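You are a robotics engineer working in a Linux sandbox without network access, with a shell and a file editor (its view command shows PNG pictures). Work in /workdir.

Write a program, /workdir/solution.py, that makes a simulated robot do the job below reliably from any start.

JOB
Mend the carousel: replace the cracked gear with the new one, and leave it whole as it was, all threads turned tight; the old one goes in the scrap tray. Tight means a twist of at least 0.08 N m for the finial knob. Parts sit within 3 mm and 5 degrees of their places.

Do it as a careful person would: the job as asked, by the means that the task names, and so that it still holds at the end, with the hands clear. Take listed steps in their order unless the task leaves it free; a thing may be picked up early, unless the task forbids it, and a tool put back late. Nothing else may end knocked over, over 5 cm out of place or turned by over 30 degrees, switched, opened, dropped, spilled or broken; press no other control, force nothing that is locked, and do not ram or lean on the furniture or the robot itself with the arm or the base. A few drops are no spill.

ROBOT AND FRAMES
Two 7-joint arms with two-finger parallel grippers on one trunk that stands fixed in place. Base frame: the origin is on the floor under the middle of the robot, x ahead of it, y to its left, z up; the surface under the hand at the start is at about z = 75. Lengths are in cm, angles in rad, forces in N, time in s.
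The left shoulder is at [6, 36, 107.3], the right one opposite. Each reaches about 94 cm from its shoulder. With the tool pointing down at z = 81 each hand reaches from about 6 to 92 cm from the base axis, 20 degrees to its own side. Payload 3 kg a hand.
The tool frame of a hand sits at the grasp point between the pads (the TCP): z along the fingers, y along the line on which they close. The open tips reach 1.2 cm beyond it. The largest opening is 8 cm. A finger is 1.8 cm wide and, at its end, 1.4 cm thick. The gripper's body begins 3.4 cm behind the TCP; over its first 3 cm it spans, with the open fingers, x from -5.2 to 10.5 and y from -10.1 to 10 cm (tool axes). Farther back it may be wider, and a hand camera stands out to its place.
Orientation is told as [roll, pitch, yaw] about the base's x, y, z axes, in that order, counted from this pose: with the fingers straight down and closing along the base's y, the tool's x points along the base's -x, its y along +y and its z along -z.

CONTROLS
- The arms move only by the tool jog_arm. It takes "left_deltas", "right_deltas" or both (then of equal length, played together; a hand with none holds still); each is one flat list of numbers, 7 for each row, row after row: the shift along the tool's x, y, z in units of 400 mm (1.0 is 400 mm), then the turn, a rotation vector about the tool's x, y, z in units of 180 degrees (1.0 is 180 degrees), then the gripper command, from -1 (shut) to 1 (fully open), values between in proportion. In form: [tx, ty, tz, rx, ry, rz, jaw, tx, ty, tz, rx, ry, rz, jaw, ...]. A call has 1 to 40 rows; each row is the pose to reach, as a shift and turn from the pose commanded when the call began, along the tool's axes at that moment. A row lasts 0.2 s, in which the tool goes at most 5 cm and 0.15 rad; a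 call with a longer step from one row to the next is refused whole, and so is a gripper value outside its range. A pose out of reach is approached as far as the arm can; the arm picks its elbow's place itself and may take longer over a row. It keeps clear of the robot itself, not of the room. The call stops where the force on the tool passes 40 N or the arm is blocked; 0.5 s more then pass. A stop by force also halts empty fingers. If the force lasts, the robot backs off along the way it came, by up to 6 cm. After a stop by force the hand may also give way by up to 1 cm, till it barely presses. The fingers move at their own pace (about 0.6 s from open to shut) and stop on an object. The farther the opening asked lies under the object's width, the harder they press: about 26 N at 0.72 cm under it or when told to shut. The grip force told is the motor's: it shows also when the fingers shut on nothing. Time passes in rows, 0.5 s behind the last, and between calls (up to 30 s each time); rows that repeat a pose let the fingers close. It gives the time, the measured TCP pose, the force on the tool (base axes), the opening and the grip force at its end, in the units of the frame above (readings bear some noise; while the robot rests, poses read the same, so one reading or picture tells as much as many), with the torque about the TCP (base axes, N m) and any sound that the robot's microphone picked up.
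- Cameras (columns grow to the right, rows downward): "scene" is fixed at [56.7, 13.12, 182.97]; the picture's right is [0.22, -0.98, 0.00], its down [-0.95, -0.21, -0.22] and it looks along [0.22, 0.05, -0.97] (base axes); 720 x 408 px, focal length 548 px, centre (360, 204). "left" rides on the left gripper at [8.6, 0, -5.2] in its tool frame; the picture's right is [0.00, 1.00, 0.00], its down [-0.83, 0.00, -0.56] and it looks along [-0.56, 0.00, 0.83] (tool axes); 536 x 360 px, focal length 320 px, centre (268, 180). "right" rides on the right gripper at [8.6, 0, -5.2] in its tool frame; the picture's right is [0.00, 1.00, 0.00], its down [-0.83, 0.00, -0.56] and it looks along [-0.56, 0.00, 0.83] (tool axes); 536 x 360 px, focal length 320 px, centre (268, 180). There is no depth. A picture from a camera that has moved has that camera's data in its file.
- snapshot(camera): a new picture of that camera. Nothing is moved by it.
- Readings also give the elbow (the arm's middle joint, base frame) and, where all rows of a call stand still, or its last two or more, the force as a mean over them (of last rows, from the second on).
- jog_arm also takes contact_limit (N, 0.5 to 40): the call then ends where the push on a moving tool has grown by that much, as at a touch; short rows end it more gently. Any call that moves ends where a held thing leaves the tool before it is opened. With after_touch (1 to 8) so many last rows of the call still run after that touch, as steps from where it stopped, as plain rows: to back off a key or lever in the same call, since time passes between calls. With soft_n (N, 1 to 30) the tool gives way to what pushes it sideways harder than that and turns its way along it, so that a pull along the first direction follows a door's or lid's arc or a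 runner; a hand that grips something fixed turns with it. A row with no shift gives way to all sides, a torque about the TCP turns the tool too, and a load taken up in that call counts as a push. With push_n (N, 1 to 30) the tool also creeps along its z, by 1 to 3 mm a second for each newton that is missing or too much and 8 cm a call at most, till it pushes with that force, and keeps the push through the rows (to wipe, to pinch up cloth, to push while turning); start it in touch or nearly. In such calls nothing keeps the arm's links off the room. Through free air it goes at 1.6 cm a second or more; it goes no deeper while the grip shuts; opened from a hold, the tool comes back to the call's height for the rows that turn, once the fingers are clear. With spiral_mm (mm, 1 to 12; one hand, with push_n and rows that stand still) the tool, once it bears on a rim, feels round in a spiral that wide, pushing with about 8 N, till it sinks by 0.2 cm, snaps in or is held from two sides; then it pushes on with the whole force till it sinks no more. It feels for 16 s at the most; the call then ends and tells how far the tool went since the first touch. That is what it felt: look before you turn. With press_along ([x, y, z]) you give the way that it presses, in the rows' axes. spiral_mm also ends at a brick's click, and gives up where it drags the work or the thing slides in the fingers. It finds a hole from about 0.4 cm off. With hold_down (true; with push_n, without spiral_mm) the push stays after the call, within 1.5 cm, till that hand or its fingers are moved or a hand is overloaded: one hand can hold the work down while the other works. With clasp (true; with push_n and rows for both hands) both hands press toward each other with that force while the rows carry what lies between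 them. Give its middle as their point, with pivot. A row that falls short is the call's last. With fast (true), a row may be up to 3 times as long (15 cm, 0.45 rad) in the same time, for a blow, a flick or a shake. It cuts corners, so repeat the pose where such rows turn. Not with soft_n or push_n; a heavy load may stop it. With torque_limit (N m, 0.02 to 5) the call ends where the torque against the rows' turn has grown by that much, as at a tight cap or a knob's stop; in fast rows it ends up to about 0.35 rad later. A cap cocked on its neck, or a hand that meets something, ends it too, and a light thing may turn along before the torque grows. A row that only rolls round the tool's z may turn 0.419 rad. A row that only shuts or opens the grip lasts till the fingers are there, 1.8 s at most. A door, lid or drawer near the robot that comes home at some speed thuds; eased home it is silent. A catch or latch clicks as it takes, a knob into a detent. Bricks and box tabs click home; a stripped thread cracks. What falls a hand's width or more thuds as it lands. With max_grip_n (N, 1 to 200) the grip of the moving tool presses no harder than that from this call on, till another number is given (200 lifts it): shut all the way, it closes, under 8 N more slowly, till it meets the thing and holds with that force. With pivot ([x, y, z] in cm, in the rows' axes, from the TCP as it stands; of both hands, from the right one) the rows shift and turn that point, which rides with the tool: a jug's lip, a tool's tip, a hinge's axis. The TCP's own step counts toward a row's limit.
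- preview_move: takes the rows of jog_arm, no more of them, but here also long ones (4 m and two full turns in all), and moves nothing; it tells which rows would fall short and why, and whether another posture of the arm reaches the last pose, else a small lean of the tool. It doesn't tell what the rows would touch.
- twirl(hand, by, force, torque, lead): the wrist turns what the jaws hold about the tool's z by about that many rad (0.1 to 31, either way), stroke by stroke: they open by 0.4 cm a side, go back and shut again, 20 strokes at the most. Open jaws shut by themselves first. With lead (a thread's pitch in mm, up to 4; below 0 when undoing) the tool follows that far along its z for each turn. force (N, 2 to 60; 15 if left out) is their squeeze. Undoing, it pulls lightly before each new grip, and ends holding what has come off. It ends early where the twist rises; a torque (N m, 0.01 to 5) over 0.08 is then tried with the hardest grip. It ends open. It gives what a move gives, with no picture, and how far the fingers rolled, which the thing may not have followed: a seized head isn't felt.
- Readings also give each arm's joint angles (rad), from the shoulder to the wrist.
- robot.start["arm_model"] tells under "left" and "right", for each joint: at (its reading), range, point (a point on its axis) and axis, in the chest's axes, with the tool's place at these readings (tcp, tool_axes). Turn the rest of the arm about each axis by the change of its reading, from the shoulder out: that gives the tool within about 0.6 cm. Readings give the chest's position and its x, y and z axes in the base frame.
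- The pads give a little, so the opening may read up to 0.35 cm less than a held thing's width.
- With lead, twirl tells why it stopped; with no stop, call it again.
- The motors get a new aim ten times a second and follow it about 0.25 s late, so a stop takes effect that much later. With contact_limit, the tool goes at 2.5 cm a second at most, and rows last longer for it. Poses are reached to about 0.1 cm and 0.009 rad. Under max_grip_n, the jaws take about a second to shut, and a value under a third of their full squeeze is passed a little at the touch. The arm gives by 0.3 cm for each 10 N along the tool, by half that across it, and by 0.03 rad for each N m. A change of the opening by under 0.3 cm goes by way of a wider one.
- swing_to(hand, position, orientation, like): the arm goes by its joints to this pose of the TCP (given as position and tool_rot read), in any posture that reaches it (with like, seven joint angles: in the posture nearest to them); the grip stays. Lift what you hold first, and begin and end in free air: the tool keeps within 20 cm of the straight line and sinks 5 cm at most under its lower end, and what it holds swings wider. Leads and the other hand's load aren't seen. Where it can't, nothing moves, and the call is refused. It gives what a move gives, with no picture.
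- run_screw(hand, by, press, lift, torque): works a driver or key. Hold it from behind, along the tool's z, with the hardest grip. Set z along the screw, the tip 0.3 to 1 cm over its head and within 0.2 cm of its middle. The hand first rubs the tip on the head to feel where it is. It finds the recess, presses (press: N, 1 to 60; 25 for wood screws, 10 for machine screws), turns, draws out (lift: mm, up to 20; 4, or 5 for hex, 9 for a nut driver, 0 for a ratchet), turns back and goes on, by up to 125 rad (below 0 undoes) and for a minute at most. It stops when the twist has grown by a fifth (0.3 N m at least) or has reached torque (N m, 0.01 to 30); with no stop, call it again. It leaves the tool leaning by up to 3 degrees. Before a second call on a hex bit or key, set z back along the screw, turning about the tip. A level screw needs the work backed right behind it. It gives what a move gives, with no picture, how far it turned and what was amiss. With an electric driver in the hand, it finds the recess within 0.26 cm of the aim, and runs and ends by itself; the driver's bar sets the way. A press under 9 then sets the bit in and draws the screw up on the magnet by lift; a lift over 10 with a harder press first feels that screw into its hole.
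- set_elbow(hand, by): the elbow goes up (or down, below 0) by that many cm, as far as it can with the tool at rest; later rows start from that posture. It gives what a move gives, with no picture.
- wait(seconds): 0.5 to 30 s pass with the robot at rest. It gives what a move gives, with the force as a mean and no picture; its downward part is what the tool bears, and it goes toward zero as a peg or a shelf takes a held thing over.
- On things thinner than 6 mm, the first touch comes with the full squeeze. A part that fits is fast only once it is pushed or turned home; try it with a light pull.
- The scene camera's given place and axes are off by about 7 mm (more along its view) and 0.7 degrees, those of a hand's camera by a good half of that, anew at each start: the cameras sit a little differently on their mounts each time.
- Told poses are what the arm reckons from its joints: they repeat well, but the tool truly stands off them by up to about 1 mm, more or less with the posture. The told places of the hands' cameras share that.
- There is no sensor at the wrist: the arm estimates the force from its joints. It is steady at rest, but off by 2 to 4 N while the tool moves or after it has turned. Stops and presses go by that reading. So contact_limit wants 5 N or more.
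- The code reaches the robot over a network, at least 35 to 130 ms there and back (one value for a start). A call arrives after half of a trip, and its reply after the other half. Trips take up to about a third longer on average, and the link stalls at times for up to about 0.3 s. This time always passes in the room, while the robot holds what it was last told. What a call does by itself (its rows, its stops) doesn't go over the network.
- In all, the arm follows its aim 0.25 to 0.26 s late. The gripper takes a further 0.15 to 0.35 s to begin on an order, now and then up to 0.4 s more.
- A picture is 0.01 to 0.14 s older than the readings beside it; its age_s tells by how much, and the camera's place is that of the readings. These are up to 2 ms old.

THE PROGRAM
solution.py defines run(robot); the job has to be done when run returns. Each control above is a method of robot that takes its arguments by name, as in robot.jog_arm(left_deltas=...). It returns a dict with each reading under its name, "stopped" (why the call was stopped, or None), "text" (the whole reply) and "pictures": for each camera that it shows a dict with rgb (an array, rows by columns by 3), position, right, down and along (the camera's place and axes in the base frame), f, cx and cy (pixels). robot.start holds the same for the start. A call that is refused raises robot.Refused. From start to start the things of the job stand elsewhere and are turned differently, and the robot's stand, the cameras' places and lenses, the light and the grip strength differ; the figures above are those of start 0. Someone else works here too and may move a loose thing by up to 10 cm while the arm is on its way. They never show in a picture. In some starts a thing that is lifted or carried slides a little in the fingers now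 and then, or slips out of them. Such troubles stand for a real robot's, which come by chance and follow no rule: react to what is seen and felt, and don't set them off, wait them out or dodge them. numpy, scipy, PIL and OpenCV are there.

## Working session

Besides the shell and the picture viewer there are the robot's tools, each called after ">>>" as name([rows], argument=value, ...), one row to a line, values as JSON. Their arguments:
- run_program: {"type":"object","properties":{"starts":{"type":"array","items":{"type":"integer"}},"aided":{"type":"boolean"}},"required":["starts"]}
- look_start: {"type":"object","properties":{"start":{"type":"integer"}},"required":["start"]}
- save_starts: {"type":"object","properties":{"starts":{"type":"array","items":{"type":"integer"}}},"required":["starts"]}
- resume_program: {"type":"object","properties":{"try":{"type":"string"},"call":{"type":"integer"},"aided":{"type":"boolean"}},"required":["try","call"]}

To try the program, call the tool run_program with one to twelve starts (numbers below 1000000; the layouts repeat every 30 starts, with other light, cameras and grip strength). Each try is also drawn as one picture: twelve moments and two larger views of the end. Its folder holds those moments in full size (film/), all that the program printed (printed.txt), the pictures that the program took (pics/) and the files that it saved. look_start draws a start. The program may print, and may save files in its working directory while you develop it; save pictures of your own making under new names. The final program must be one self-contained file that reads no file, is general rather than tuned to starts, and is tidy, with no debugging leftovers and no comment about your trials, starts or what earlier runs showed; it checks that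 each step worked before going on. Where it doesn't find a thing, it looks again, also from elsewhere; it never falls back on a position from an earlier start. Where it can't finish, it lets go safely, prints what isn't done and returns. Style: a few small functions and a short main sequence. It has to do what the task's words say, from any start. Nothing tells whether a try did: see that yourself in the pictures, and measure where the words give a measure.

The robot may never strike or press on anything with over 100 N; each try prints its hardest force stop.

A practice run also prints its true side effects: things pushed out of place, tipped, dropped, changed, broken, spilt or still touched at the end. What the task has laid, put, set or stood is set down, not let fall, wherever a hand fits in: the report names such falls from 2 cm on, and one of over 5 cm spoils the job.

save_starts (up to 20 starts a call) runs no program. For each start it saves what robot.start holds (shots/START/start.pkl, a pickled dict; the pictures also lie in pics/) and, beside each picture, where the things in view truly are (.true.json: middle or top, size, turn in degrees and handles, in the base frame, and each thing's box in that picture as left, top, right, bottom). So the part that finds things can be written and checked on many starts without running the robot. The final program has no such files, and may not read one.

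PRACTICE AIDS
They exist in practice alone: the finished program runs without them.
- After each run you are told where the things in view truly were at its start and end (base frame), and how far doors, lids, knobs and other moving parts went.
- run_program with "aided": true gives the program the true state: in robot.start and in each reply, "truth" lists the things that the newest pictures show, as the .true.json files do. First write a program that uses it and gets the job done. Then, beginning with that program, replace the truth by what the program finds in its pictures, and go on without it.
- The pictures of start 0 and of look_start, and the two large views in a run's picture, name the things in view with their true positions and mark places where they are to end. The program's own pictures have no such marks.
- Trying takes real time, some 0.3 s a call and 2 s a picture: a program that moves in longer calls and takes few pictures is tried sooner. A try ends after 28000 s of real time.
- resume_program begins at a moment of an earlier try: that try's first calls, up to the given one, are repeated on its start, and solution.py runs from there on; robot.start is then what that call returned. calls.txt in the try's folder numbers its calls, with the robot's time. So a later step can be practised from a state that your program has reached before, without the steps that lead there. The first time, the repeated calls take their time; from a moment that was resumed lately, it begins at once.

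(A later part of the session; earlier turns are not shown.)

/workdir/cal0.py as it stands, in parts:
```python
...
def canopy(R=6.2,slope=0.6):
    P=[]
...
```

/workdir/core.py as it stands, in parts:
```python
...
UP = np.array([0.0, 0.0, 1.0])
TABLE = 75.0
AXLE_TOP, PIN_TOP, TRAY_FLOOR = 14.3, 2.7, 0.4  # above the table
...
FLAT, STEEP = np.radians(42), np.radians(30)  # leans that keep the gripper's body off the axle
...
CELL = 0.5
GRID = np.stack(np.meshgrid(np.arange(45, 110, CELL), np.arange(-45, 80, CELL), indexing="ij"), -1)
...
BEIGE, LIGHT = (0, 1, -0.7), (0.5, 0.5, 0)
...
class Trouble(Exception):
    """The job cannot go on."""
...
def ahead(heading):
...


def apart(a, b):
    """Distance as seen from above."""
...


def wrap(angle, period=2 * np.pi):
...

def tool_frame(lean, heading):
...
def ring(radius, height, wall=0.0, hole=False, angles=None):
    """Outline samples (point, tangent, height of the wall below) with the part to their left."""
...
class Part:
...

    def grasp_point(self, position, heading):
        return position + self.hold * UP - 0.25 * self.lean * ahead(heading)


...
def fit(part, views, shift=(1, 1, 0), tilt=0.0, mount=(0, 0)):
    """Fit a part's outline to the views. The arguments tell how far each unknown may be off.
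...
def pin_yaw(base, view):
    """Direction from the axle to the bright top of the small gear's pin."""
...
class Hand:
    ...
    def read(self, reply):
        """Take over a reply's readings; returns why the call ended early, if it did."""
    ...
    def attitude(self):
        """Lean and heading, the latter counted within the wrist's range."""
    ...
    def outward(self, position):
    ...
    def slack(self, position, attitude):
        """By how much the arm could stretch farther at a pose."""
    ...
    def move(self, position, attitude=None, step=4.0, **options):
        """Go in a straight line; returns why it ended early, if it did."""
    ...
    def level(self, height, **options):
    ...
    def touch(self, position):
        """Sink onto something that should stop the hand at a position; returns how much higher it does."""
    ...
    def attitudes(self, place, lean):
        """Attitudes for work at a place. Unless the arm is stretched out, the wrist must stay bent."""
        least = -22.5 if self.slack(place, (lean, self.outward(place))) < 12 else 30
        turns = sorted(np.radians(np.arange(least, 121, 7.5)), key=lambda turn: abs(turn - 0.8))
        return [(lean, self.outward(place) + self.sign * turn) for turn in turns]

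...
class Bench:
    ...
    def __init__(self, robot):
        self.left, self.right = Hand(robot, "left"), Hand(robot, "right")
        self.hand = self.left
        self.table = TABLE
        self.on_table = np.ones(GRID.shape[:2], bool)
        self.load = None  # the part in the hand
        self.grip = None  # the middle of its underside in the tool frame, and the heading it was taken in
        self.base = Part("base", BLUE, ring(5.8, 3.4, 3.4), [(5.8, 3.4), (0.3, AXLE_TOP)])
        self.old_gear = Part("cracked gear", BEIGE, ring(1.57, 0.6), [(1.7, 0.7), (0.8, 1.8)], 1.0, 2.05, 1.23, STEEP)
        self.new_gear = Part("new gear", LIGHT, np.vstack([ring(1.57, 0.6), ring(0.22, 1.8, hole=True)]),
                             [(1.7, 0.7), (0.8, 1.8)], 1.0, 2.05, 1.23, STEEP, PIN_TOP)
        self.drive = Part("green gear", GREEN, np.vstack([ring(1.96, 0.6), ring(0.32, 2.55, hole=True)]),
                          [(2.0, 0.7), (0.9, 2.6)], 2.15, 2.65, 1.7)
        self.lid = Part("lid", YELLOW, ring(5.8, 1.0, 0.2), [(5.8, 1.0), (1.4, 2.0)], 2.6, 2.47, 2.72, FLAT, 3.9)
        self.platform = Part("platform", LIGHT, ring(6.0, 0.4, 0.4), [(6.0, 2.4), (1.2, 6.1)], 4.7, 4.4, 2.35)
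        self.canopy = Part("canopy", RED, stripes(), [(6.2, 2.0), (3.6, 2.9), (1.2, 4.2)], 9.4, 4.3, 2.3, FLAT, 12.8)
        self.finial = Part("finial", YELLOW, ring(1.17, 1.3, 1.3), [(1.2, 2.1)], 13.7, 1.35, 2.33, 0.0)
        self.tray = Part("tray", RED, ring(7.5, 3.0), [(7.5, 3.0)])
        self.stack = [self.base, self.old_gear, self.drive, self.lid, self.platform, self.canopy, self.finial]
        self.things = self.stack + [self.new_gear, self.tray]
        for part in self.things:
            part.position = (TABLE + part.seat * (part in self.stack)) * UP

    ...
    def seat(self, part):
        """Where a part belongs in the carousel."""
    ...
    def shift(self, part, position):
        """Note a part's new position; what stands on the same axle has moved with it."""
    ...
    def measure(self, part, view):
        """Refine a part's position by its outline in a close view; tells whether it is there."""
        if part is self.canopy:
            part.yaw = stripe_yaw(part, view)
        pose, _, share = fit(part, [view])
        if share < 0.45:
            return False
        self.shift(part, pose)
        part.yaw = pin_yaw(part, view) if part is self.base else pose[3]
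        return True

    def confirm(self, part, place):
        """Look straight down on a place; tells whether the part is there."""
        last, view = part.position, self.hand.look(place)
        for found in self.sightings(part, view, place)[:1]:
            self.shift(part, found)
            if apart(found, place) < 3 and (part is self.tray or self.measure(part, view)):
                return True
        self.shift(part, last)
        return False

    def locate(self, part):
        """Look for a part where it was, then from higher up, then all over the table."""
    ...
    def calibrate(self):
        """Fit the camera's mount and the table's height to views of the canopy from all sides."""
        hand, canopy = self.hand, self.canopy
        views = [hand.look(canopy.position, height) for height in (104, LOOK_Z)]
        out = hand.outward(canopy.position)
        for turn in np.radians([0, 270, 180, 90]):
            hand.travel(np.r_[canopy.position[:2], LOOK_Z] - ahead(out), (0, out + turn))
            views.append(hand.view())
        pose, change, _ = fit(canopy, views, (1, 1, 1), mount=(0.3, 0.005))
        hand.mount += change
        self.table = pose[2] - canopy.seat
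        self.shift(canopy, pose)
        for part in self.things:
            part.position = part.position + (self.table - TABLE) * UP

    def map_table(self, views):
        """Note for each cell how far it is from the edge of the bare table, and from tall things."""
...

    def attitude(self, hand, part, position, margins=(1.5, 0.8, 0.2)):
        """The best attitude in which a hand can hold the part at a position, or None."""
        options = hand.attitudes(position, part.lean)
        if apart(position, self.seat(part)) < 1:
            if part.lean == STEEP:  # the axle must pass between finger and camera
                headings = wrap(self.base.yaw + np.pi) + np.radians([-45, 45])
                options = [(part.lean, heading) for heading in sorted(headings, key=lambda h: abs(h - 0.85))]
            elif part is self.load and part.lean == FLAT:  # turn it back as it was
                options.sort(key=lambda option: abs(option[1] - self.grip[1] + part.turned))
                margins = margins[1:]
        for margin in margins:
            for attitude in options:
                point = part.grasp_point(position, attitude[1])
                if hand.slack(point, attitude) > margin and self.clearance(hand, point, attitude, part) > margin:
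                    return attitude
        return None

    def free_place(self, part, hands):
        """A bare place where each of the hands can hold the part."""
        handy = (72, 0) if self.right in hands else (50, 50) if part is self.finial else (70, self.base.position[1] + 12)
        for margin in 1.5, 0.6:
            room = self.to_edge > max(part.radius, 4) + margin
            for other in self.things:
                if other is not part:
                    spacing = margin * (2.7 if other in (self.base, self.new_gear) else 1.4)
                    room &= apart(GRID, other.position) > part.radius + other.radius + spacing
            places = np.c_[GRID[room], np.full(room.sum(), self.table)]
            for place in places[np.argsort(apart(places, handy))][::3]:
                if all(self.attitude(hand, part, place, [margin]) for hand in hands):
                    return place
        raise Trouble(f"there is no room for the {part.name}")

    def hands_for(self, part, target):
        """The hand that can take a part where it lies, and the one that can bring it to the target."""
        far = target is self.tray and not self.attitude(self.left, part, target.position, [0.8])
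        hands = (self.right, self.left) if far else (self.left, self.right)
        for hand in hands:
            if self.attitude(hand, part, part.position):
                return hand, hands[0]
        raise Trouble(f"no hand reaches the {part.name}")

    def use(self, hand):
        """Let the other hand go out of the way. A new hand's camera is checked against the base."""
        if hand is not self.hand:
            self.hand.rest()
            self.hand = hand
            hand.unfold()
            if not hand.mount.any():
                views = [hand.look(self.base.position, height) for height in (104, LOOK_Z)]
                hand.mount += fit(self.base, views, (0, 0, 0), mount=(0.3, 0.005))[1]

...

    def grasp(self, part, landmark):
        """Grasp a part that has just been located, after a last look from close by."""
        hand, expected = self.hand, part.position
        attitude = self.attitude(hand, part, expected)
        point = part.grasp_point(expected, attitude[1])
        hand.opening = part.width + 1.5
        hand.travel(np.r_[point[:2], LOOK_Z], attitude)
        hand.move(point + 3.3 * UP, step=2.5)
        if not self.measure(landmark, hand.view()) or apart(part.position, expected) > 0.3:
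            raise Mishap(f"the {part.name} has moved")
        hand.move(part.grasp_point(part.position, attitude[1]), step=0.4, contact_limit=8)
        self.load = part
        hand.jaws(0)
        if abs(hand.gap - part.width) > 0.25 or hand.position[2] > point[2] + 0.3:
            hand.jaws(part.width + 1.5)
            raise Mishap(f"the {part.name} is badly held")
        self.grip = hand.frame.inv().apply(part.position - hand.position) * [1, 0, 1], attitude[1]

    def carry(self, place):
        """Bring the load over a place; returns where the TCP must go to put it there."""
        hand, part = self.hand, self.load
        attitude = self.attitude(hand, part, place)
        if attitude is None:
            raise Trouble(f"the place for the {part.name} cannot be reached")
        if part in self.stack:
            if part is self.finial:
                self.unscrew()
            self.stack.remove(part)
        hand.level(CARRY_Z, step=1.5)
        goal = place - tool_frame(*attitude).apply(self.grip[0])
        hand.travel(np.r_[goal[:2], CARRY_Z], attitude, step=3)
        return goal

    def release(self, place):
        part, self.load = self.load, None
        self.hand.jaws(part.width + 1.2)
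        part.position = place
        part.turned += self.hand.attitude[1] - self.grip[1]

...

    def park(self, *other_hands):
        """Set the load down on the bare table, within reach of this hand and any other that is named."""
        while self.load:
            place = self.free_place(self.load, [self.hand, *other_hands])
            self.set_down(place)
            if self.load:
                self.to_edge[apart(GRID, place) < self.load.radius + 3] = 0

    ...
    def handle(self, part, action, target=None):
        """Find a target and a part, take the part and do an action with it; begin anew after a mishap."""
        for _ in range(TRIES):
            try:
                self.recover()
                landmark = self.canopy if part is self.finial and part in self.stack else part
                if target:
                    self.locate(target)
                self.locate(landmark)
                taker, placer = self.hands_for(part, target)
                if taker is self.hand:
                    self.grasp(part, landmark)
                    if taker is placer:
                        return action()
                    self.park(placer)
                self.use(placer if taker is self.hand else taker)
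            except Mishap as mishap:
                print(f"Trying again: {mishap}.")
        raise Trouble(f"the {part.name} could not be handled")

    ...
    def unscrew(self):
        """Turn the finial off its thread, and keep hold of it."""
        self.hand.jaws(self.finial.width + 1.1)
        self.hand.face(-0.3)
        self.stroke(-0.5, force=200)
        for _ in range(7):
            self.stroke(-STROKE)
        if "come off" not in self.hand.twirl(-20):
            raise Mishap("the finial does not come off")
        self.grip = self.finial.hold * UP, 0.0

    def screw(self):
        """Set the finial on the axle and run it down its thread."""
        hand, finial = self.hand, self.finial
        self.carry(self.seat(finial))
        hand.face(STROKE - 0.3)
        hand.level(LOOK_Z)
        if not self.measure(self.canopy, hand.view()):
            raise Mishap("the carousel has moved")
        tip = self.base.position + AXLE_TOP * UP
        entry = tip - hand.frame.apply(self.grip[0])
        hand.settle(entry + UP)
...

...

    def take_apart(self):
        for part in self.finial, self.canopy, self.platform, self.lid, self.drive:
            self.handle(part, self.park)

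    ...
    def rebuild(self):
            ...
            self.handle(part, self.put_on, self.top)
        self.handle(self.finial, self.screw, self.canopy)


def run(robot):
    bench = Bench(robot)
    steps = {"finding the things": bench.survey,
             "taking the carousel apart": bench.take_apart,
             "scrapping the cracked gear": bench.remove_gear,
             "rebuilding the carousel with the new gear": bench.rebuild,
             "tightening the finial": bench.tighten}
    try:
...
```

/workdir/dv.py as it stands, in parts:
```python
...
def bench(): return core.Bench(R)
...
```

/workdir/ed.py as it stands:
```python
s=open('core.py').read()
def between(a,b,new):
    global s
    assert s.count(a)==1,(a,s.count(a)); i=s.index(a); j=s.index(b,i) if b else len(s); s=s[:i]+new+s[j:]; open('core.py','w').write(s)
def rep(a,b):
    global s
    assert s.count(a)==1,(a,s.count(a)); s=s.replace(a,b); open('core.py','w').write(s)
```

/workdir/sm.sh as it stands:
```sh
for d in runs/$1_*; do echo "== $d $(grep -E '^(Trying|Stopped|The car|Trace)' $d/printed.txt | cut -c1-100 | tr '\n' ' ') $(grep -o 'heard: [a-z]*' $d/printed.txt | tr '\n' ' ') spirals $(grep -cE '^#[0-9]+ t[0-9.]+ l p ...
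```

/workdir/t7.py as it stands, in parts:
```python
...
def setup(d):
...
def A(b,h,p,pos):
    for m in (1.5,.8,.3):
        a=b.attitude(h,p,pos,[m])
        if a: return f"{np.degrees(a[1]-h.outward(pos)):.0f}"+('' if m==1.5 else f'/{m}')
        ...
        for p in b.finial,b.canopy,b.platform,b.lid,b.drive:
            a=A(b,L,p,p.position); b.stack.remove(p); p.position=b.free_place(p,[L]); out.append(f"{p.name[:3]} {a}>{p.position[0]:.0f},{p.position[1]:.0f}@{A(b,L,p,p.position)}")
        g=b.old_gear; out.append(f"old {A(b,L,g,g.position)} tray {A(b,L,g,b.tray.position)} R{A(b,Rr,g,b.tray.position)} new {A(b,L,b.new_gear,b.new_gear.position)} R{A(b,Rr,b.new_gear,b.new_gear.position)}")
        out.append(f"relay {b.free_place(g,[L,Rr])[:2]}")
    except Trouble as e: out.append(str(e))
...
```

View /workdir/pics/a.png

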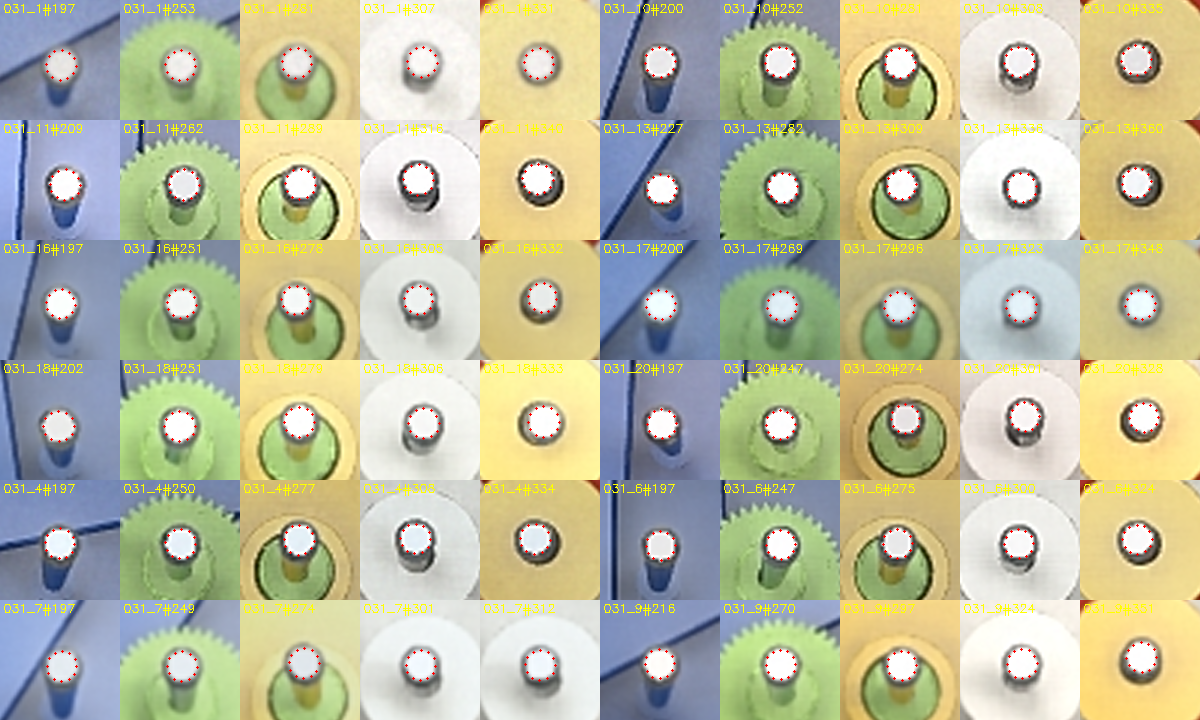

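```bash
cd /workdir && python3 - <<'E'
from ed import *
rep('''    def grasp_point(self, position, heading):
        return position + self.hold * UP - 0.25 * self.lean * ahead(heading)
''','''    def grasp_point(self, position, attitude):
        lean, heading = attitude
        return position + self.hold * UP - 0.25 * lean * ahead(heading)
''')
rep("least = -22.5 if self.slack(place, (lean, self.outward(place))) < 12 else 30","least = 30 if lean and self.slack(place, (lean, self.outward(place))) > 12 else -22.5")
rep('''        self.grip = None  # the middle of its underside in the tool frame, and the heading it was taken in
''','''        self.offset = None  # the middle of its underside, in the tool frame
        self.taken = None  # the attitude it was taken in
        self.home = None  # the carousel's position and yaw as found
''')
rep('''        part.yaw = pin_yaw(part, view) if part is self.base else pose[3]
        return True
''','''        part.yaw = pose[3]
        return True

    def centre(self, view):
        """Take the open carousel's position from the bright top of its axle, and its turn from the pin."""
        axle = Part("axle", LIGHT, ring(0.215, AXLE_TOP), [], position=self.base.position)
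        self.shift(self.base, fit(axle, [view], (0.2, 0.2, 0))[0])
        if self.top is self.base:
            self.base.yaw = pin_yaw(self.base, view)
''')
rep('''(part is self.tray or self.measure(part, view)):
                return True
''','''(part is self.tray or self.measure(part, view)):
                if part is self.top and self.finial not in self.stack:
                    self.centre(view)
                return True
''')
rep('''            part.position = part.position + (self.table - TABLE) * UP
''','''            part.position = part.position + (self.table - TABLE) * UP
        self.home = self.base.position, pose[3]
''')
rep('''    def attitude(self, hand, part, position, margins=(1.5, 0.8, 0.2)):
        """The best attitude in which a hand can hold the part at a position, or None."""
        options = hand.attitudes(position, part.lean)
''','''    def attitude(self, hand, lean, part, position, margins=(1.5, 0.8, 0.2)):
        """The best attitude in which a hand can hold the part at a position, or None."""
        options = hand.attitudes(position, lean)
''')
rep("options = [(part.lean, heading) for heading in sorted","options = [(lean, heading) for heading in sorted")
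rep("abs(option[1] - self.grip[1] + part.turned)","abs(option[1] - self.taken[1] + part.turned)")
rep("point = part.grasp_point(position, attitude[1])","point = part.grasp_point(position, attitude)")
rep('''    def free_place(self, part, hands):
        """A bare place where each of the hands can hold the part."""
        handy = (72, 0) if self.right in hands else (50, 50) if part is self.finial else (70, self.base.position[1] + 12)
''','''    def free_place(self, part, holds):
        """A bare place where the part can be reached in each of the holds (hand, lean)."""
        handy = (50, 50) if part is self.finial else (70, self.base.position[1] + 12)
        if any(hand is self.right for hand, _ in holds):
            handy = 72, 0
''')
rep("if all(self.attitude(hand, part, place, [margin]) for hand in hands):","if all(self.attitude(*hold, part, place, [margin]) for hold in holds):")
between("    def hands_for(","    def use(",'''    def holds_for(self, part, target):
        """The hold in which a part can be taken where it lies, and the one that brings it to the target."""
        far = target is self.tray and not self.attitude(self.left, part.lean, part, target.position, [0.8])
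        holds = [(hand, lean) for hand in ([self.right, self.left] if far else [self.left, self.right])
                 for lean in ([part.lean] if part in self.stack else [part.lean, 0.0, FLAT])]
        for hold in holds:
            if self.attitude(*hold, part, part.position):
                return hold, holds[0]
        raise Trouble(f"no hand reaches the {part.name}")

''')
rep("def grasp(self, part, landmark):","def grasp(self, part, lean, landmark):")
rep('''        attitude = self.attitude(hand, part, expected)
        point = part.grasp_point(expected, attitude[1])
''','''        attitude = self.attitude(hand, lean, part, expected)
        point = part.grasp_point(expected, attitude)
''')
rep("hand.move(part.grasp_point(part.position, attitude[1]), step=0.4","hand.move(part.grasp_point(part.position, attitude), step=0.4")
rep("        self.load = part\n","        self.load, self.taken = part, attitude\n")
rep("self.grip = hand.frame.inv().apply(part.position - hand.position) * [1, 0, 1], attitude[1]","self.offset = hand.frame.inv().apply(part.position - hand.position) * [1, 0, 1]")
rep("attitude = self.attitude(hand, part, place)","attitude = self.attitude(hand, self.taken[0], part, place)")
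rep("tool_frame(*attitude).apply(self.grip[0])","tool_frame(*attitude).apply(self.offset)")
rep("self.hand.attitude[1] - self.grip[1]","self.hand.attitude[1] - self.taken[1]")
rep('''    def park(self, *other_hands):
        """Set the load down on the bare table, within reach of this hand and any other that is named."""
        while self.load:
            place = self.free_place(self.load, [self.hand, *other_hands])
''','''    def park(self, *holds):
        """Set the load down on the bare table, where it can also be taken in any hold that is named."""
        while self.load:
            place = self.free_place(self.load, [(self.hand, self.taken[0]), *holds])
''')
rep('''                taker, placer = self.hands_for(part, target)
                if taker is self.hand:
                    self.grasp(part, landmark)
                    if taker is placer:
                        return action()
                    self.park(placer)
                self.use(placer if taker is self.hand else taker)
''','''                (hand, lean), needed = self.holds_for(part, target)
                if hand is self.hand:
                    self.grasp(part, lean, landmark)
                    if (hand, lean) == needed:
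                        return action()
                    self.park(needed)
                    hand = needed[0]
                self.use(hand)
''')
rep("self.grip = self.finial.hold * UP, 0.0","self.offset = self.finial.hold * UP")
rep("hand.frame.apply(self.grip[0])","hand.frame.apply(self.offset)")
rep('''    def take_apart(self):
''','''    def move_carousel(self, place, turn=0.0):
        """Lift the whole carousel just off the table by its hub, and set it down close by."""
        def lift_over():
            hand = self.hand
            goal = hand.position + place - self.base.position
            hand.level(goal[2] + 1, step=0.2)
            hand.move(goal + UP, (FLAT, self.taken[1] + turn), step=0.1)
            hand.touch(goal)
            self.release(self.canopy.position)
            self.shift(self.base, place)

        self.handle(self.canopy, lift_over)

    def take_apart(self):
        short = 2 - self.left.slack(self.finial.position, (0, 0))
        if short > 0:
            self.move_carousel(self.base.position - short * ahead(self.left.outward(self.base.position)))
''')
rep('''        self.handle(self.finial, self.screw, self.canopy)
''','''        self.handle(self.finial, self.screw, self.canopy)

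    def put_back(self):
        """Stand the carousel as it was found."""
        place, yaw = self.home
        turn = wrap(yaw - self.canopy.yaw, np.pi / 3)
        if apart(place, self.base.position) > 0.2 or abs(turn) > 0.05:
            self.move_carousel(place, turn)
        self.locate(self.canopy)
''')
rep('''             "tightening the finial": bench.tighten}''','''             "tightening the finial": bench.tighten,
             "standing the carousel as it was": bench.put_back}''')
s=open('t7.py').read()
s=s.replace("b.attitude(h,p,pos,[m])","b.attitude(h,p.lean,p,pos,[m])").replace("b.free_place(p,[L])","b.free_place(p,[(L,p.lean)])").replace("b.free_place(g,[L,Rr])","b.free_place(g,[(L,g.lean),(Rr,g.lean)])")
open('t7.py','w').write(s)
E
cat > t20.py <<'E'
# random displacement of each part when it is wanted: is there a hold?
from t7 import *
import collections
rng=np.random.default_rng(1); C=collections.Counter()
for d in sorted(sum((glob.glob('runs/'+a) for a in sys.argv[1:]),[])):
    b=setup(d); L=b.left
    for p in b.finial,b.canopy,b.platform,b.lid,b.drive:
        b.stack.remove(p); p.position=b.free_place(p,[(L,p.lean)])
    b.stack.remove(b.old_gear); b.old_gear.position=b.tray.position
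    for p in b.new_gear,b.drive,b.lid,b.platform,b.canopy,b.finial:
        p0=p.position; n=0
        for k in range(200):
            p.position=p0+rng.uniform(4,10)*ahead(rng.uniform(0,7)); i=tuple(np.round((p.position[:2]-GRID[0,0])/CELL).astype(int))
            if not(0<=i[0]<130 and 0<=i[1]<250) or b.to_edge[i]<p.radius or any(apart(p.position,o.position)<p.radius+o.radius for o in b.things if o is not p): continue
            try:
                (h,l),need=b.holds_for(p,b.base); r=h.side+str(round(np.degrees(l)))
                if (h,l)!=need: b.free_place(p,[(h,l),need])
                else: r='direct'
            except Trouble as e: r=str(e)[:12]; print(d,p.name,p.position,r,flush=True)
            C[p.name,r]+=1; n+=1
            if n==6: break
        p.position=b.seat(p); b.stack.append(p)
for k in sorted(C): print(k,C[k])
E
time python3 t20.py '031_start1*' > o1.txt & python3 t20.py '031_start[2-9]*' '029_start[258]' > o2.txt; wait; cat o1.txt o2.txt | tr '\n' ';'
```

```text
runs/031_start13 new gear [88.17 15.08 75.  ] no hand reac;runs/031_start13 new gear [93.81 23.6  75.  ] no hand reac;runs/031_start13 new gear [89.82 24.73 75.  ] no hand reac;runs/031_start13 green gear [96.2  13.59 75.  ] no hand reac;runs/031_start13 green gear [97.8  22.04 75.  ] no hand reac;runs/031_start13 green gear [94.59 23.42 75.  ] no hand reac;runs/031_start13 green gear [94.13 15.43 75.  ] no hand reac;runs/031_start13 green gear [93.07 14.48 75.  ] no hand reac;runs/031_start13 green gear [90.59 15.38 75.  ] no hand reac;runs/031_start13 platform [96.17 37.87 75.  ] no hand reac;runs/031_start17 green gear [93.57 13.83 75.  ] no hand reac;runs/031_start18 new gear [87.12 17.25 75.  ] no hand reac;runs/031_start18 new gear [87.33 21.39 75.  ] no hand reac;runs/031_start18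 new gear [88.01 14.21 75.  ] no hand reac;('canopy', 'direct') 38;('canopy', 'left0') 4;('finial', 'direct') 42;('green gear', 'direct') 35;('green gear', 'no hand reac') 7;('lid', 'direct') 42;('new gear', 'direct') 28;('new gear', 'left0') 6;('new gear', 'left42') 2;('new gear', 'no hand reac') 6;('platform', 'direct') 41;('platform', 'no hand reac') 1;runs/029_start8 finial [67.31 57.66 75.  ] no hand reac;('canopy', 'direct') 47;('canopy', 'left0') 1;('finial', 'direct') 44;('finial', 'left42') 3;('finial', 'no hand reac') 1;('green gear', 'direct') 44;('green gear', 'left0') 4;('lid', 'direct') 48;('new gear', 'direct') 43;('new gear', 'left0') 4;('new gear', 'right30') 1;('platform', 'direct') 47;('platform', 'left0') 1;
real	0m16.107s
user	0m15.610s
sys	0m0.277s
```

```bash
cd /workdir && python3 - <<'E'
from ed import *
rep("np.arange(least, 121, 7.5)","np.arange(least, 121 if lean else 211, 7.5)")
rep("for place in places[np.argsort(apart(places, handy))][::3]:","for place in places[np.argsort((places[:, :2] - handy) ** 2 @ [3, 1])][::3]:")
E
python3 t20.py '031_start1*' > o1.txt & python3 t20.py '031_start[2-9]*' '029_start[258]' > o2.txt; wait; cat o1.txt o2.txt | tr '\n' ';'; echo; python3 t7.py '031_*' '029_start[258]' '026_start1*' '026_start*3' | cut -c1-150;  cat core.py dev.py > solution.py; sed -i "s/'snap tighten'/'snap view<tighten'/" sm.sh
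```

```text
runs/031_start11 lid [87.99 56.77 75.  ] no hand reac;runs/031_start13 new gear [88.47 16.14 75.  ] no hand reac;runs/031_start13 lid [96.09 32.79 75.  ] no hand reac;runs/031_start13 lid [95.46 35.57 75.  ] no hand reac;runs/031_start18 new gear [89.27 16.6  75.  ] no hand reac;runs/031_start18 new gear [89.62 16.9  75.  ] no hand reac;('canopy', 'direct') 38;('canopy', 'left0') 4;('finial', 'direct') 42;('green gear', 'direct') 36;('green gear', 'left0') 6;('lid', 'direct') 39;('lid', 'no hand reac') 3;('new gear', 'direct') 36;('new gear', 'left0') 2;('new gear', 'left42') 1;('new gear', 'no hand reac') 3;('platform', 'direct') 42;runs/031_start7 green gear [73.76 55.67 75.  ] no hand reac;runs/031_start7 green gear [73.85 56.72 75.  ] no hand reac;runs/031_start7 finial [73.61 58.47 75.  ] no hand reac;('canopy', 'direct') 47;('canopy', 'left0') 1;('finial', 'direct') 45;('finial', 'left42') 2;('finial', 'no hand reac') 1;('green gear', 'direct') 45;('green gear', 'left0') 1;('green gear', 'no hand reac') 2;('lid', 'direct') 48;('new gear', 'direct') 42;('new gear', 'left0') 5;('new gear', 'right30') 1;('platform', 'direct') 48;
026_12 fin 45>64,50@45 can 45>70,40@30 pla 45>72,54@45 lid 45>83,45@45 gre 45>68,30@45 old 31 tray 38 R-45 new 45 R-45 relay [71.  4.] 0s
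026_14 fin 45>69,50@45 can 45>71,38@75 pla 45>78,50@45 lid 45>85,33@22 gre 45>69,56@30 old 57 tray 45 R-45 new 60/0.3 RNONE relay [71.   6.5] 1s
026_19 fin 45>68,48@210 can 45>71,23@38 pla 45>70,38@45 lid 45>83,30@45 gre 45>88,20@38 old 93 tray 45 R-45 new NONE R-22 relay [70.  -0.5] 8s
026_23 fin 45>68,50@45 can 45>78,47@45 pla 45>82,4@45 lid 45>70,59@45 gre 45>70,32@38 old 11 tray 45 R-45 new 45 RNONE relay [71.5  5. ] 0s
026_3 fin 45>68,50@38 can 45>70,24@30 pla 45>70,38@45 lid 45>70,-4@45 gre 45>86,23@45 old 41 tray NONE R-45 new 45 RNONE relay [ 72.  -13.5] 1s
029_2 fin 45>64,50@45 can 45>70,22@68 pla 45>70,37@45 lid 45>73,51@30 gre 45>80,18@30 old 72 tray 38 R-45 new -15/0.8 R0/0.8 relay [ 64.5 -27. ] 1s
029_5 fin 45>68,50@45 can 45>76,44@45 pla 45>86,33@38 lid 45>70,5@45 gre 45>72,54@45 old 99 tray 8/0.8 R-22 new 45 RNONE relay [72.  -4.5] 0s
029_8 fin 45>64,50@38 can 45>66,18@45 pla 45>74,29@45 lid 45>66,40@45 gre 45>64,28@60 old 55 tray NONE R-45 new 38 R-15/0.8 relay [ 67.  -10.5] 0s
031_1 fin 45/0.3>69,51@45 can 45>71,32@45 pla 45>71,14@45 lid 45>83,40@45 gre 45>75,51@45 old 69 tray 45 R-45 new 45 RNONE relay [68.5 -5. ] 0s
031_10 fin 45>69,50@45 can 45>71,39@45 pla 45>85,36@45 lid 45>78,51@45 gre 45>70,24@30 old 28 tray 30 R-45 new 45 RNONE relay [71.  0.] 0s
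031_11 fin 45>64,50@45 can 45>74,46@45 pla 45>68,59@45 lid 45>82,58@15 gre 45>78,36@38 old 45 tray 45 R-45 new 45 RNONE relay [ 71. -15.] 0s
031_13 fin 45/0.8>74,50@45 can 45>76,32@45 pla 45>82,45@45 lid 45>90,33@45 gre 45>74,-2@45 old 10 tray NONE R-45 new 15 RNONE relay [72.5 -6. ] 4s
031_16 fin 45>64,50@45 can 45>72,46@45 pla 45>66,20@45 lid 45>67,60@45 gre 45>66,38@45 old 35 tray 45 R-45 new 45 RNONE relay [ 73. -11.] 0s
031_17 fin 45>64,48@45 can 45>70,24@82 pla 45>72,38@45 lid 45>84,31@45 gre 45>64,-2@45 old 93 tray 45 R-45 new 38 RNONE relay [ 64. -12.] 0s
031_18 fin 45>64,50@45 can 45>70,35@60 pla 45>73,49@45 lid 45>82,28@15 gre 45>64,44@75 old 54 tray 0 R-45 new 68 RNONE relay [71.5  1. ] 0s
031_20 fin 45>64,50@45 can 45>72,46@45 pla 45>66,60@45 lid 45>66,2@45 gre 45>67,31@75 old 41 tray 38 R-45 new 45 RNONE relay [66.  -9.5] 0s
031_4 fin 45/0.8>64,50@45 can 45>70,32@45 pla 45>67,18@45 lid 45>72,46@45 gre 45>70,56@45 old 54 tray 45 R-45 new 45 RNONE relay [73.  7.] 1s
031_6 fin 45>64,50@45 can 45>70,42@45 pla 45>81,32@45 lid 45>66,6@45 gre 45>69,22@45 old 43 tray 38 R-45 new 45 RNONE relay [66. -4.] 0s
031_7 fin 45>69,50@45 can 45>72,36@75 pla 45>78,49@45 lid 45>85,32@22 gre 45>69,56@30 old 98 tray 45 R-22 new 45 R-22 relay [70.   6.5] 0s
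031_9 fin 45>64,50@45 can 45>70,34@60 pla 45>73,48@45 lid 45>84,38@45 gre 45>64,42@30 old 72 tray NONE R-45 new 45 R-45 relay [69.   3.5] 1s
```

```bash
cd /workdir && wc -l core.py dev.py solution.py && sed -n 1,280p core.py
```

```text
  866 core.py
   61 dev.py
  927 solution.py
 1854 total
"""Mend the carousel: take it apart, swap the cracked gear for the new one and rebuild it.

Lengths are in cm and angles in rad. A hand's attitude is a lean (of the fingers, out of the
vertical) and a heading (the way they lean; the hand's camera is on that side).
"""
from contextlib import suppress
from dataclasses import dataclass

import cv2
import numpy as np
from scipy import ndimage
from scipy.spatial.transform import Rotation

UP = np.array([0.0, 0.0, 1.0])
TABLE = 75.0
AXLE_TOP, PIN_TOP, TRAY_FLOOR = 14.3, 2.7, 0.4  # above the table
PIN_OFFSET = 2.7  # from the axle
FINGERTIP = 1.49  # how far a leaning finger reaches below the TCP
LOOK_Z, CARRY_Z, SURVEY_Z = 93.5, 95.5, 108.0  # heights of the TCP
STATIONS = [(72, 38), (72, 2), (60, 2), (60, 38)]  # views that cover the table between them
FLAT, STEEP = np.radians(42), np.radians(30)  # leans that keep the gripper's body off the axle
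PITCH = 0.1
STROKE = 5.2  # wrist roll for one turn of the finial
TRIES = 8
CELL = 0.5
GRID = np.stack(np.meshgrid(np.arange(45, 110, CELL), np.arange(-45, 80, CELL), indexing="ij"), -1)

# Weights of R, G and B under which a thing stands out.
RED, YELLOW, GREEN, BLUE = (1, -1, 0), (0.5, 0.5, -1), (0, 1, -1), (-1, 0, 1)
BEIGE, LIGHT = (0, 1, -0.7), (0.5, 0.5, 0)

# Least and most brightness, redness and yellowness against the table, and the share of the thing in that colour.
COLOURS = {
    "base": ((-9, -9, -9), (9, 0.2, -0.25), 0.9),
    "cracked gear": ((0, 0.08, 0.25), (9, 0.6, 0.75), 0.65),
    "new gear": ((0.3, -0.3, -0.3), (9, 0.3, 0.25), 0.65),
    "green gear": ((-9, -9, 0.5), (9, -0.08, 9), 0.85),
    "lid": ((-0.3, -0.05, 0.6), (9, 0.7, 9), 0.95),
    "platform": ((0.3, -0.3, -0.3), (9, 0.35, 0.3), 0.8),
    "canopy": ((-9, 1.5, -9), (9, 9, 0.6), 0.45),
    "finial": ((-9, 0.25, 0.5), (9, 0.9, 9), 0.8),
    "tray": ((-9, 0.75, 0.55), (9, 9, 9), 0.7),
}


class Trouble(Exception):
    """The job cannot go on."""


class Mishap(Trouble):
    """A part was missed, lost or not seated; the step can be tried again."""


# ---------------------------------------------------------------- geometry

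def ahead(heading):
    return np.array([np.cos(heading), np.sin(heading), 0.0 * heading]).T


def apart(a, b):
    """Distance as seen from above."""
    return np.linalg.norm(np.asarray(a)[..., :2] - np.asarray(b)[..., :2], axis=-1)


def wrap(angle, period=2 * np.pi):
    return (angle + period / 2) % period - period / 2


def tool_frame(lean, heading):
    return Rotation.from_euler("xyz", [np.pi, -lean, heading])


def ring(radius, height, wall=0.0, hole=False, angles=None):
    """Outline samples (point, tangent, height of the wall below) with the part to their left."""
    if angles is None:
        angles = np.linspace(0, 2 * np.pi, 32 if hole else 96, endpoint=False)
    tangents = ahead(angles + (-1 if hole else 1) * np.pi / 2)
    return np.c_[radius * ahead(angles) + height * UP, tangents, np.full(len(angles), wall)]


def stripes():
    """Outline samples of the canopy's six red stripes."""
    samples = []
    for start in np.arange(6) * np.pi / 3:
        for angle, way in ((start, 1), (start + np.pi / 6, -1)):
            slope = ahead(angle) - 0.357 * UP
            samples += [[*(3.263 * UP + r * slope), *(way * slope), 0] for r in np.linspace(2, 5.8, 8)]
        samples += list(ring(6.2, 1.05, 1.05, angles=start + np.linspace(0.07, 0.45, 7)))
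    return np.array(samples)


def block(x, half_width, back):
    """Points that fill a box in the tool frame."""
    spans = x, (-half_width, half_width), (-back[1], -back[0])
    axes = [np.linspace(low, high, int((high - low) / 0.7) + 2) for low, high in spans]
    return np.stack(np.meshgrid(*axes), -1).reshape(-1, 3)


GRIPPER = np.vstack([
    block((-0.9, 0.9), 2.8, (-1.2, 1.0)), block((-0.9, 0.9), 4.0, (1.0, 3.4)),  # fingers
    block((-2.1, 2.1), 10.1, (3.4, 6.0)), block((-3.1, 3.1), 10.1, (6.0, 11.0)),  # body
    block((-5.2, -3.0), 1.7, (5.0, 9.0)), block((-4.4, 4.4), 4.4, (12.0, 22.0)),  # plug, wrist
    block((3.0, 8.5), 0.5, (8.0, 10.2)), block((7.6, 11.5), 1.3, (5.6, 9.1)),  # camera
])


@dataclass(eq=False)
class Part:
    name: str
    shade: tuple
    outline: np.ndarray
    solids: list  # upright cylinders (radius, height) that enclose it, the widest first
    seat: float = 0.0  # height of its underside above the table in the whole carousel
    hold: float = 0.0  # height of the grasp above its underside
    width: float = 0.0  # opening of the jaws on it
    lean: float = FLAT
    entry: float = AXLE_TOP  # height of its underside when its hole meets what it goes over
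    position: np.ndarray = None  # middle of its underside
    yaw: float = 0.0  # direction of the canopy's stripes or the base's pin
    turned: float = 0.0  # by how much the hands have turned it

    @property
    def radius(self):
        return self.solids[0][0]

    def grasp_point(self, position, attitude):
        lean, heading = attitude
        return position + self.hold * UP - 0.25 * lean * ahead(heading)


# ---------------------------------------------------------------- vision

class View:
    """A picture of a hand's camera in linear light, with the fingers blanked out."""

    def __init__(self, picture, hand):
        self.origin = np.asarray(picture["position"])
        self.axes = np.array([picture["right"], picture["down"], picture["along"]])
        self.focal, self.centre = picture["f"], np.array([picture["cx"], picture["cy"]]) - 0.5
        self.mount = hand.mount
        self.light = (picture["rgb"].astype(np.float32) / 255) ** 2.2
        for side in (-1, 1):
            finger = [[x, side * (hand.gap / 2 + y), z] for x in (-1, 1)
                      for y, z in ((0, 1.3), (1.6, 1.3), (2.8, -2.5), (0, -2.5))]
            self.cover(self.light, hand.position + hand.frame.apply(finger), np.nan)

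    def cover(self, image, corners, value):
        """Paint over a convex body."""
        cv2.fillConvexPoly(image, cv2.convexHull(np.int32(self.project(corners))), [value] * 3)

    def from_above(self, image, height):
        """An image's values at the cells of GRID at a height; NaN out of sight."""
        return sample(image, self.project(np.dstack([GRID, np.full(GRID.shape[:2], height)])))

    def project(self, points, change=0.0):
        """Pixels of points. The mount is the camera's shift and turn from its told place."""
        mount = self.mount + change
        local = (points - self.origin) @ self.axes.T + mount[:3]
        local = local + np.cross(mount[3:], local)
        return self.centre + self.focal * local[..., :2] / local[..., 2:].clip(0.5)

    def trace(self, outline, pose):
        """Pixels and outward normals of an outline. A wall that faces the camera shows its foot."""
        turn = Rotation.from_euler("zyx", pose[3:6])
        points, tangents, axis = turn.apply(outline[:, :3]) + pose[:3], turn.apply(outline[:, 3:6]), turn.apply(UP)
        facing = (np.cross(tangents, axis) * (self.origin - points)).sum(1) > 0
        points -= np.outer(facing * outline[:, 6], axis)
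        pixels = self.project(points, pose[6:])
        along = self.project(points + 0.01 * tangents, pose[6:]) - pixels
        return pixels, along[:, ::-1] * [-1, 1] / np.linalg.norm(along, axis=1, keepdims=True)


def sample(image, pixels):
    return ndimage.map_coordinates(image, [pixels[..., 1], pixels[..., 0]], order=1, cval=np.nan)


def find_edges(view, part, pose, spread, reach):
    """For each visible outline sample: how it moves with each unknown, and how far off an edge is."""
    pixels, normals = view.trace(part.outline, pose)
    slopes = [((view.trace(part.outline, pose + 1e-5 * step)[0] - pixels) * normals).sum(1) * 1e5
              for step in np.diag(spread)]
    reach = min(reach, int(np.ptp(pixels[:, 0]) / 4.5) + 1)
    steps = np.arange(-reach - 2, reach + 2.1, 0.25)
    profiles = sample(view.light @ np.float32(part.shade), pixels[:, None] + steps[:, None] * normals[:, None])
    fall = -ndimage.gaussian_filter(profiles, (1, 4), order=(0, 1), truncate=2)[:, 8:-8]
    visible, fall = np.isfinite(fall[:, 4 * reach]), np.nan_to_num(fall)
    offsets = steps[8 + fall.argmax(1)]
    found = (fall.max(1) > 0.005 * sample(view.light.max(2), pixels)) & (abs(offsets) < reach)
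    return np.transpose(slopes + [np.where(found, offsets, 1e3)])[visible]


def fit(part, views, shift=(1, 1, 0), tilt=0.0, mount=(0, 0)):
    """Fit a part's outline to the views. The arguments tell how far each unknown may be off.

    Returns its pose (position, yaw, two tilts), the change of the camera's mount and the share
    of the visible outline that lies on edges.
    """
    start = np.r_[part.position, part.yaw, np.zeros(8)]
    spread = np.r_[shift, 0.2 * (part.name == "canopy"), tilt, tilt, np.repeat(mount, 3)]
    unknown = np.zeros(12)
    for reach in (14, 9, 6, 4, 3):
        edges = np.vstack([find_edges(view, part, start + spread * unknown, spread, reach) for view in views])
        slopes, offsets, step = edges[:, :-1], edges[:, -1], np.zeros(12)
        for _ in range(5):
            weighted = slopes.T / (1 + ((offsets - slopes @ step) * 3 / reach) ** 2) ** 2
            step = np.linalg.solve(weighted @ slopes + np.eye(12), weighted @ offsets - unknown)
        unknown += step
    pose = start + spread * unknown
    return pose[:6], pose[6:], (abs(offsets - slopes @ step) < 2.5).sum() / max(len(offsets), 30)


def spot(part, view, others=()):
    """How well each cell of GRID matches a part's colour and size, from 0 to 1."""
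    red, green, blue = np.log(view.light / np.nanmedian(view.light, (0, 1)) + 0.05).transpose(2, 0, 1)
    tone, (low, high, cover) = np.dstack([green, red - green, green - blue]), COLOURS[part.name]
    alike = np.float32(np.all((tone > low) & (tone < high), 2))
    for other in others:
        for radius, height in other.solids:
            rim = other.position + ring(radius + 0.3, 0)[:, :3]
            view.cover(alike, np.vstack([rim, rim + height * UP]), 0)
    alike = view.from_above(ndimage.uniform_filter(alike, 3), part.position[2] + part.outline[0, 2])
    distance = np.hypot(*np.mgrid[-20:21, -20:21]) * CELL - part.radius
    disc, around = distance < 0, abs(distance - 0.8) < 0.5
    return cv2.filter2D(np.nan_to_num(alike), -1, disc / disc.sum() - around / around.sum()) / cover


def stripe_yaw(canopy, view):
    angles = np.linspace(0, 2 * np.pi, 180, endpoint=False)
    red = sample(view.light @ np.float32(RED), view.project(canopy.position + 1.7 * UP + 4.5 * ahead(angles)))
    return np.angle(np.nansum(red * np.exp(6j * angles))) / 6 - np.pi / 12


def pin_yaw(base, view):
    """Direction from the axle to the bright top of the small gear's pin."""
    angles = np.linspace(0, 2 * np.pi, 360, endpoint=False)
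    light = sample(view.light[..., 0], view.project(base.position + PIN_TOP * UP + PIN_OFFSET * ahead(angles)))
    return np.angle(np.nansum((2 * light - np.nanmax(light) - np.nanmedian(light)).clip(0) * np.exp(1j * angles)))


def table_map(view, height):
    """For each cell of GRID: 1 in the view's largest smooth, bright area, 0 outside, NaN if unseen."""
    tone = ndimage.gaussian_filter(np.log(view.light + 0.01), (1.5, 1.5, 0))
    slope = np.hypot(*np.gradient(tone, axis=(0, 1))).max(2)
    smooth = slope < 0.02 + 2.5 * np.nanmedian(slope)
    bright = tone[..., 1] > np.percentile(tone[..., 1][smooth], 70) - 0.7
    areas, _ = ndimage.label(ndimage.binary_erosion(smooth & bright, border_value=1))
    table = np.where(np.isnan(slope), np.nan, areas == np.bincount(areas[areas > 0]).argmax())
    return view.from_above(table, height).round()


# ---------------------------------------------------------------- moving a hand

class Hand:
    """One arm. position and frame are as measured; aim is the pose it is taken to be told."""

    def __init__(self, robot, side):
        self.robot, self.side = robot, side
        self.sign = 1 if side == "left" else -1
        self.shoulder = np.array([6, 36 * self.sign, 107.3])
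        self.mount = np.zeros(6)
        self.opening = 8.0
        self.read(robot.start)

    def read(self, reply):
        """Take over a reply's readings; returns why the call ended early, if it did."""
        self.position = np.array(reply[f"{self.side}_position"], float)
        self.frame = Rotation.from_euler("xyz", reply[f"{self.side}_tool_rot"]) * tool_frame(0, np.pi)
        self.gap = reply[f"{self.side}_finger_gap"]
        self.aim = self.position, self.frame
        if self.opening == 0 and self.gap < 0.8:
            self.opening = 2.5
            raise Mishap("the fingers are empty")
        return reply["stopped"] or ("out of reach" if "out of reach" in reply["text"] else "")

    @property
    def attitude(self):
        """Lean and heading, the latter counted within the wrist's range."""
        x, y, z = self.aim[1].apply([1, 0, 0])
        middle = self.outward(self.position) + 2.36 * self.sign
        return np.arcsin(z), middle + wrap(np.arctan2(y, x) - middle)
```

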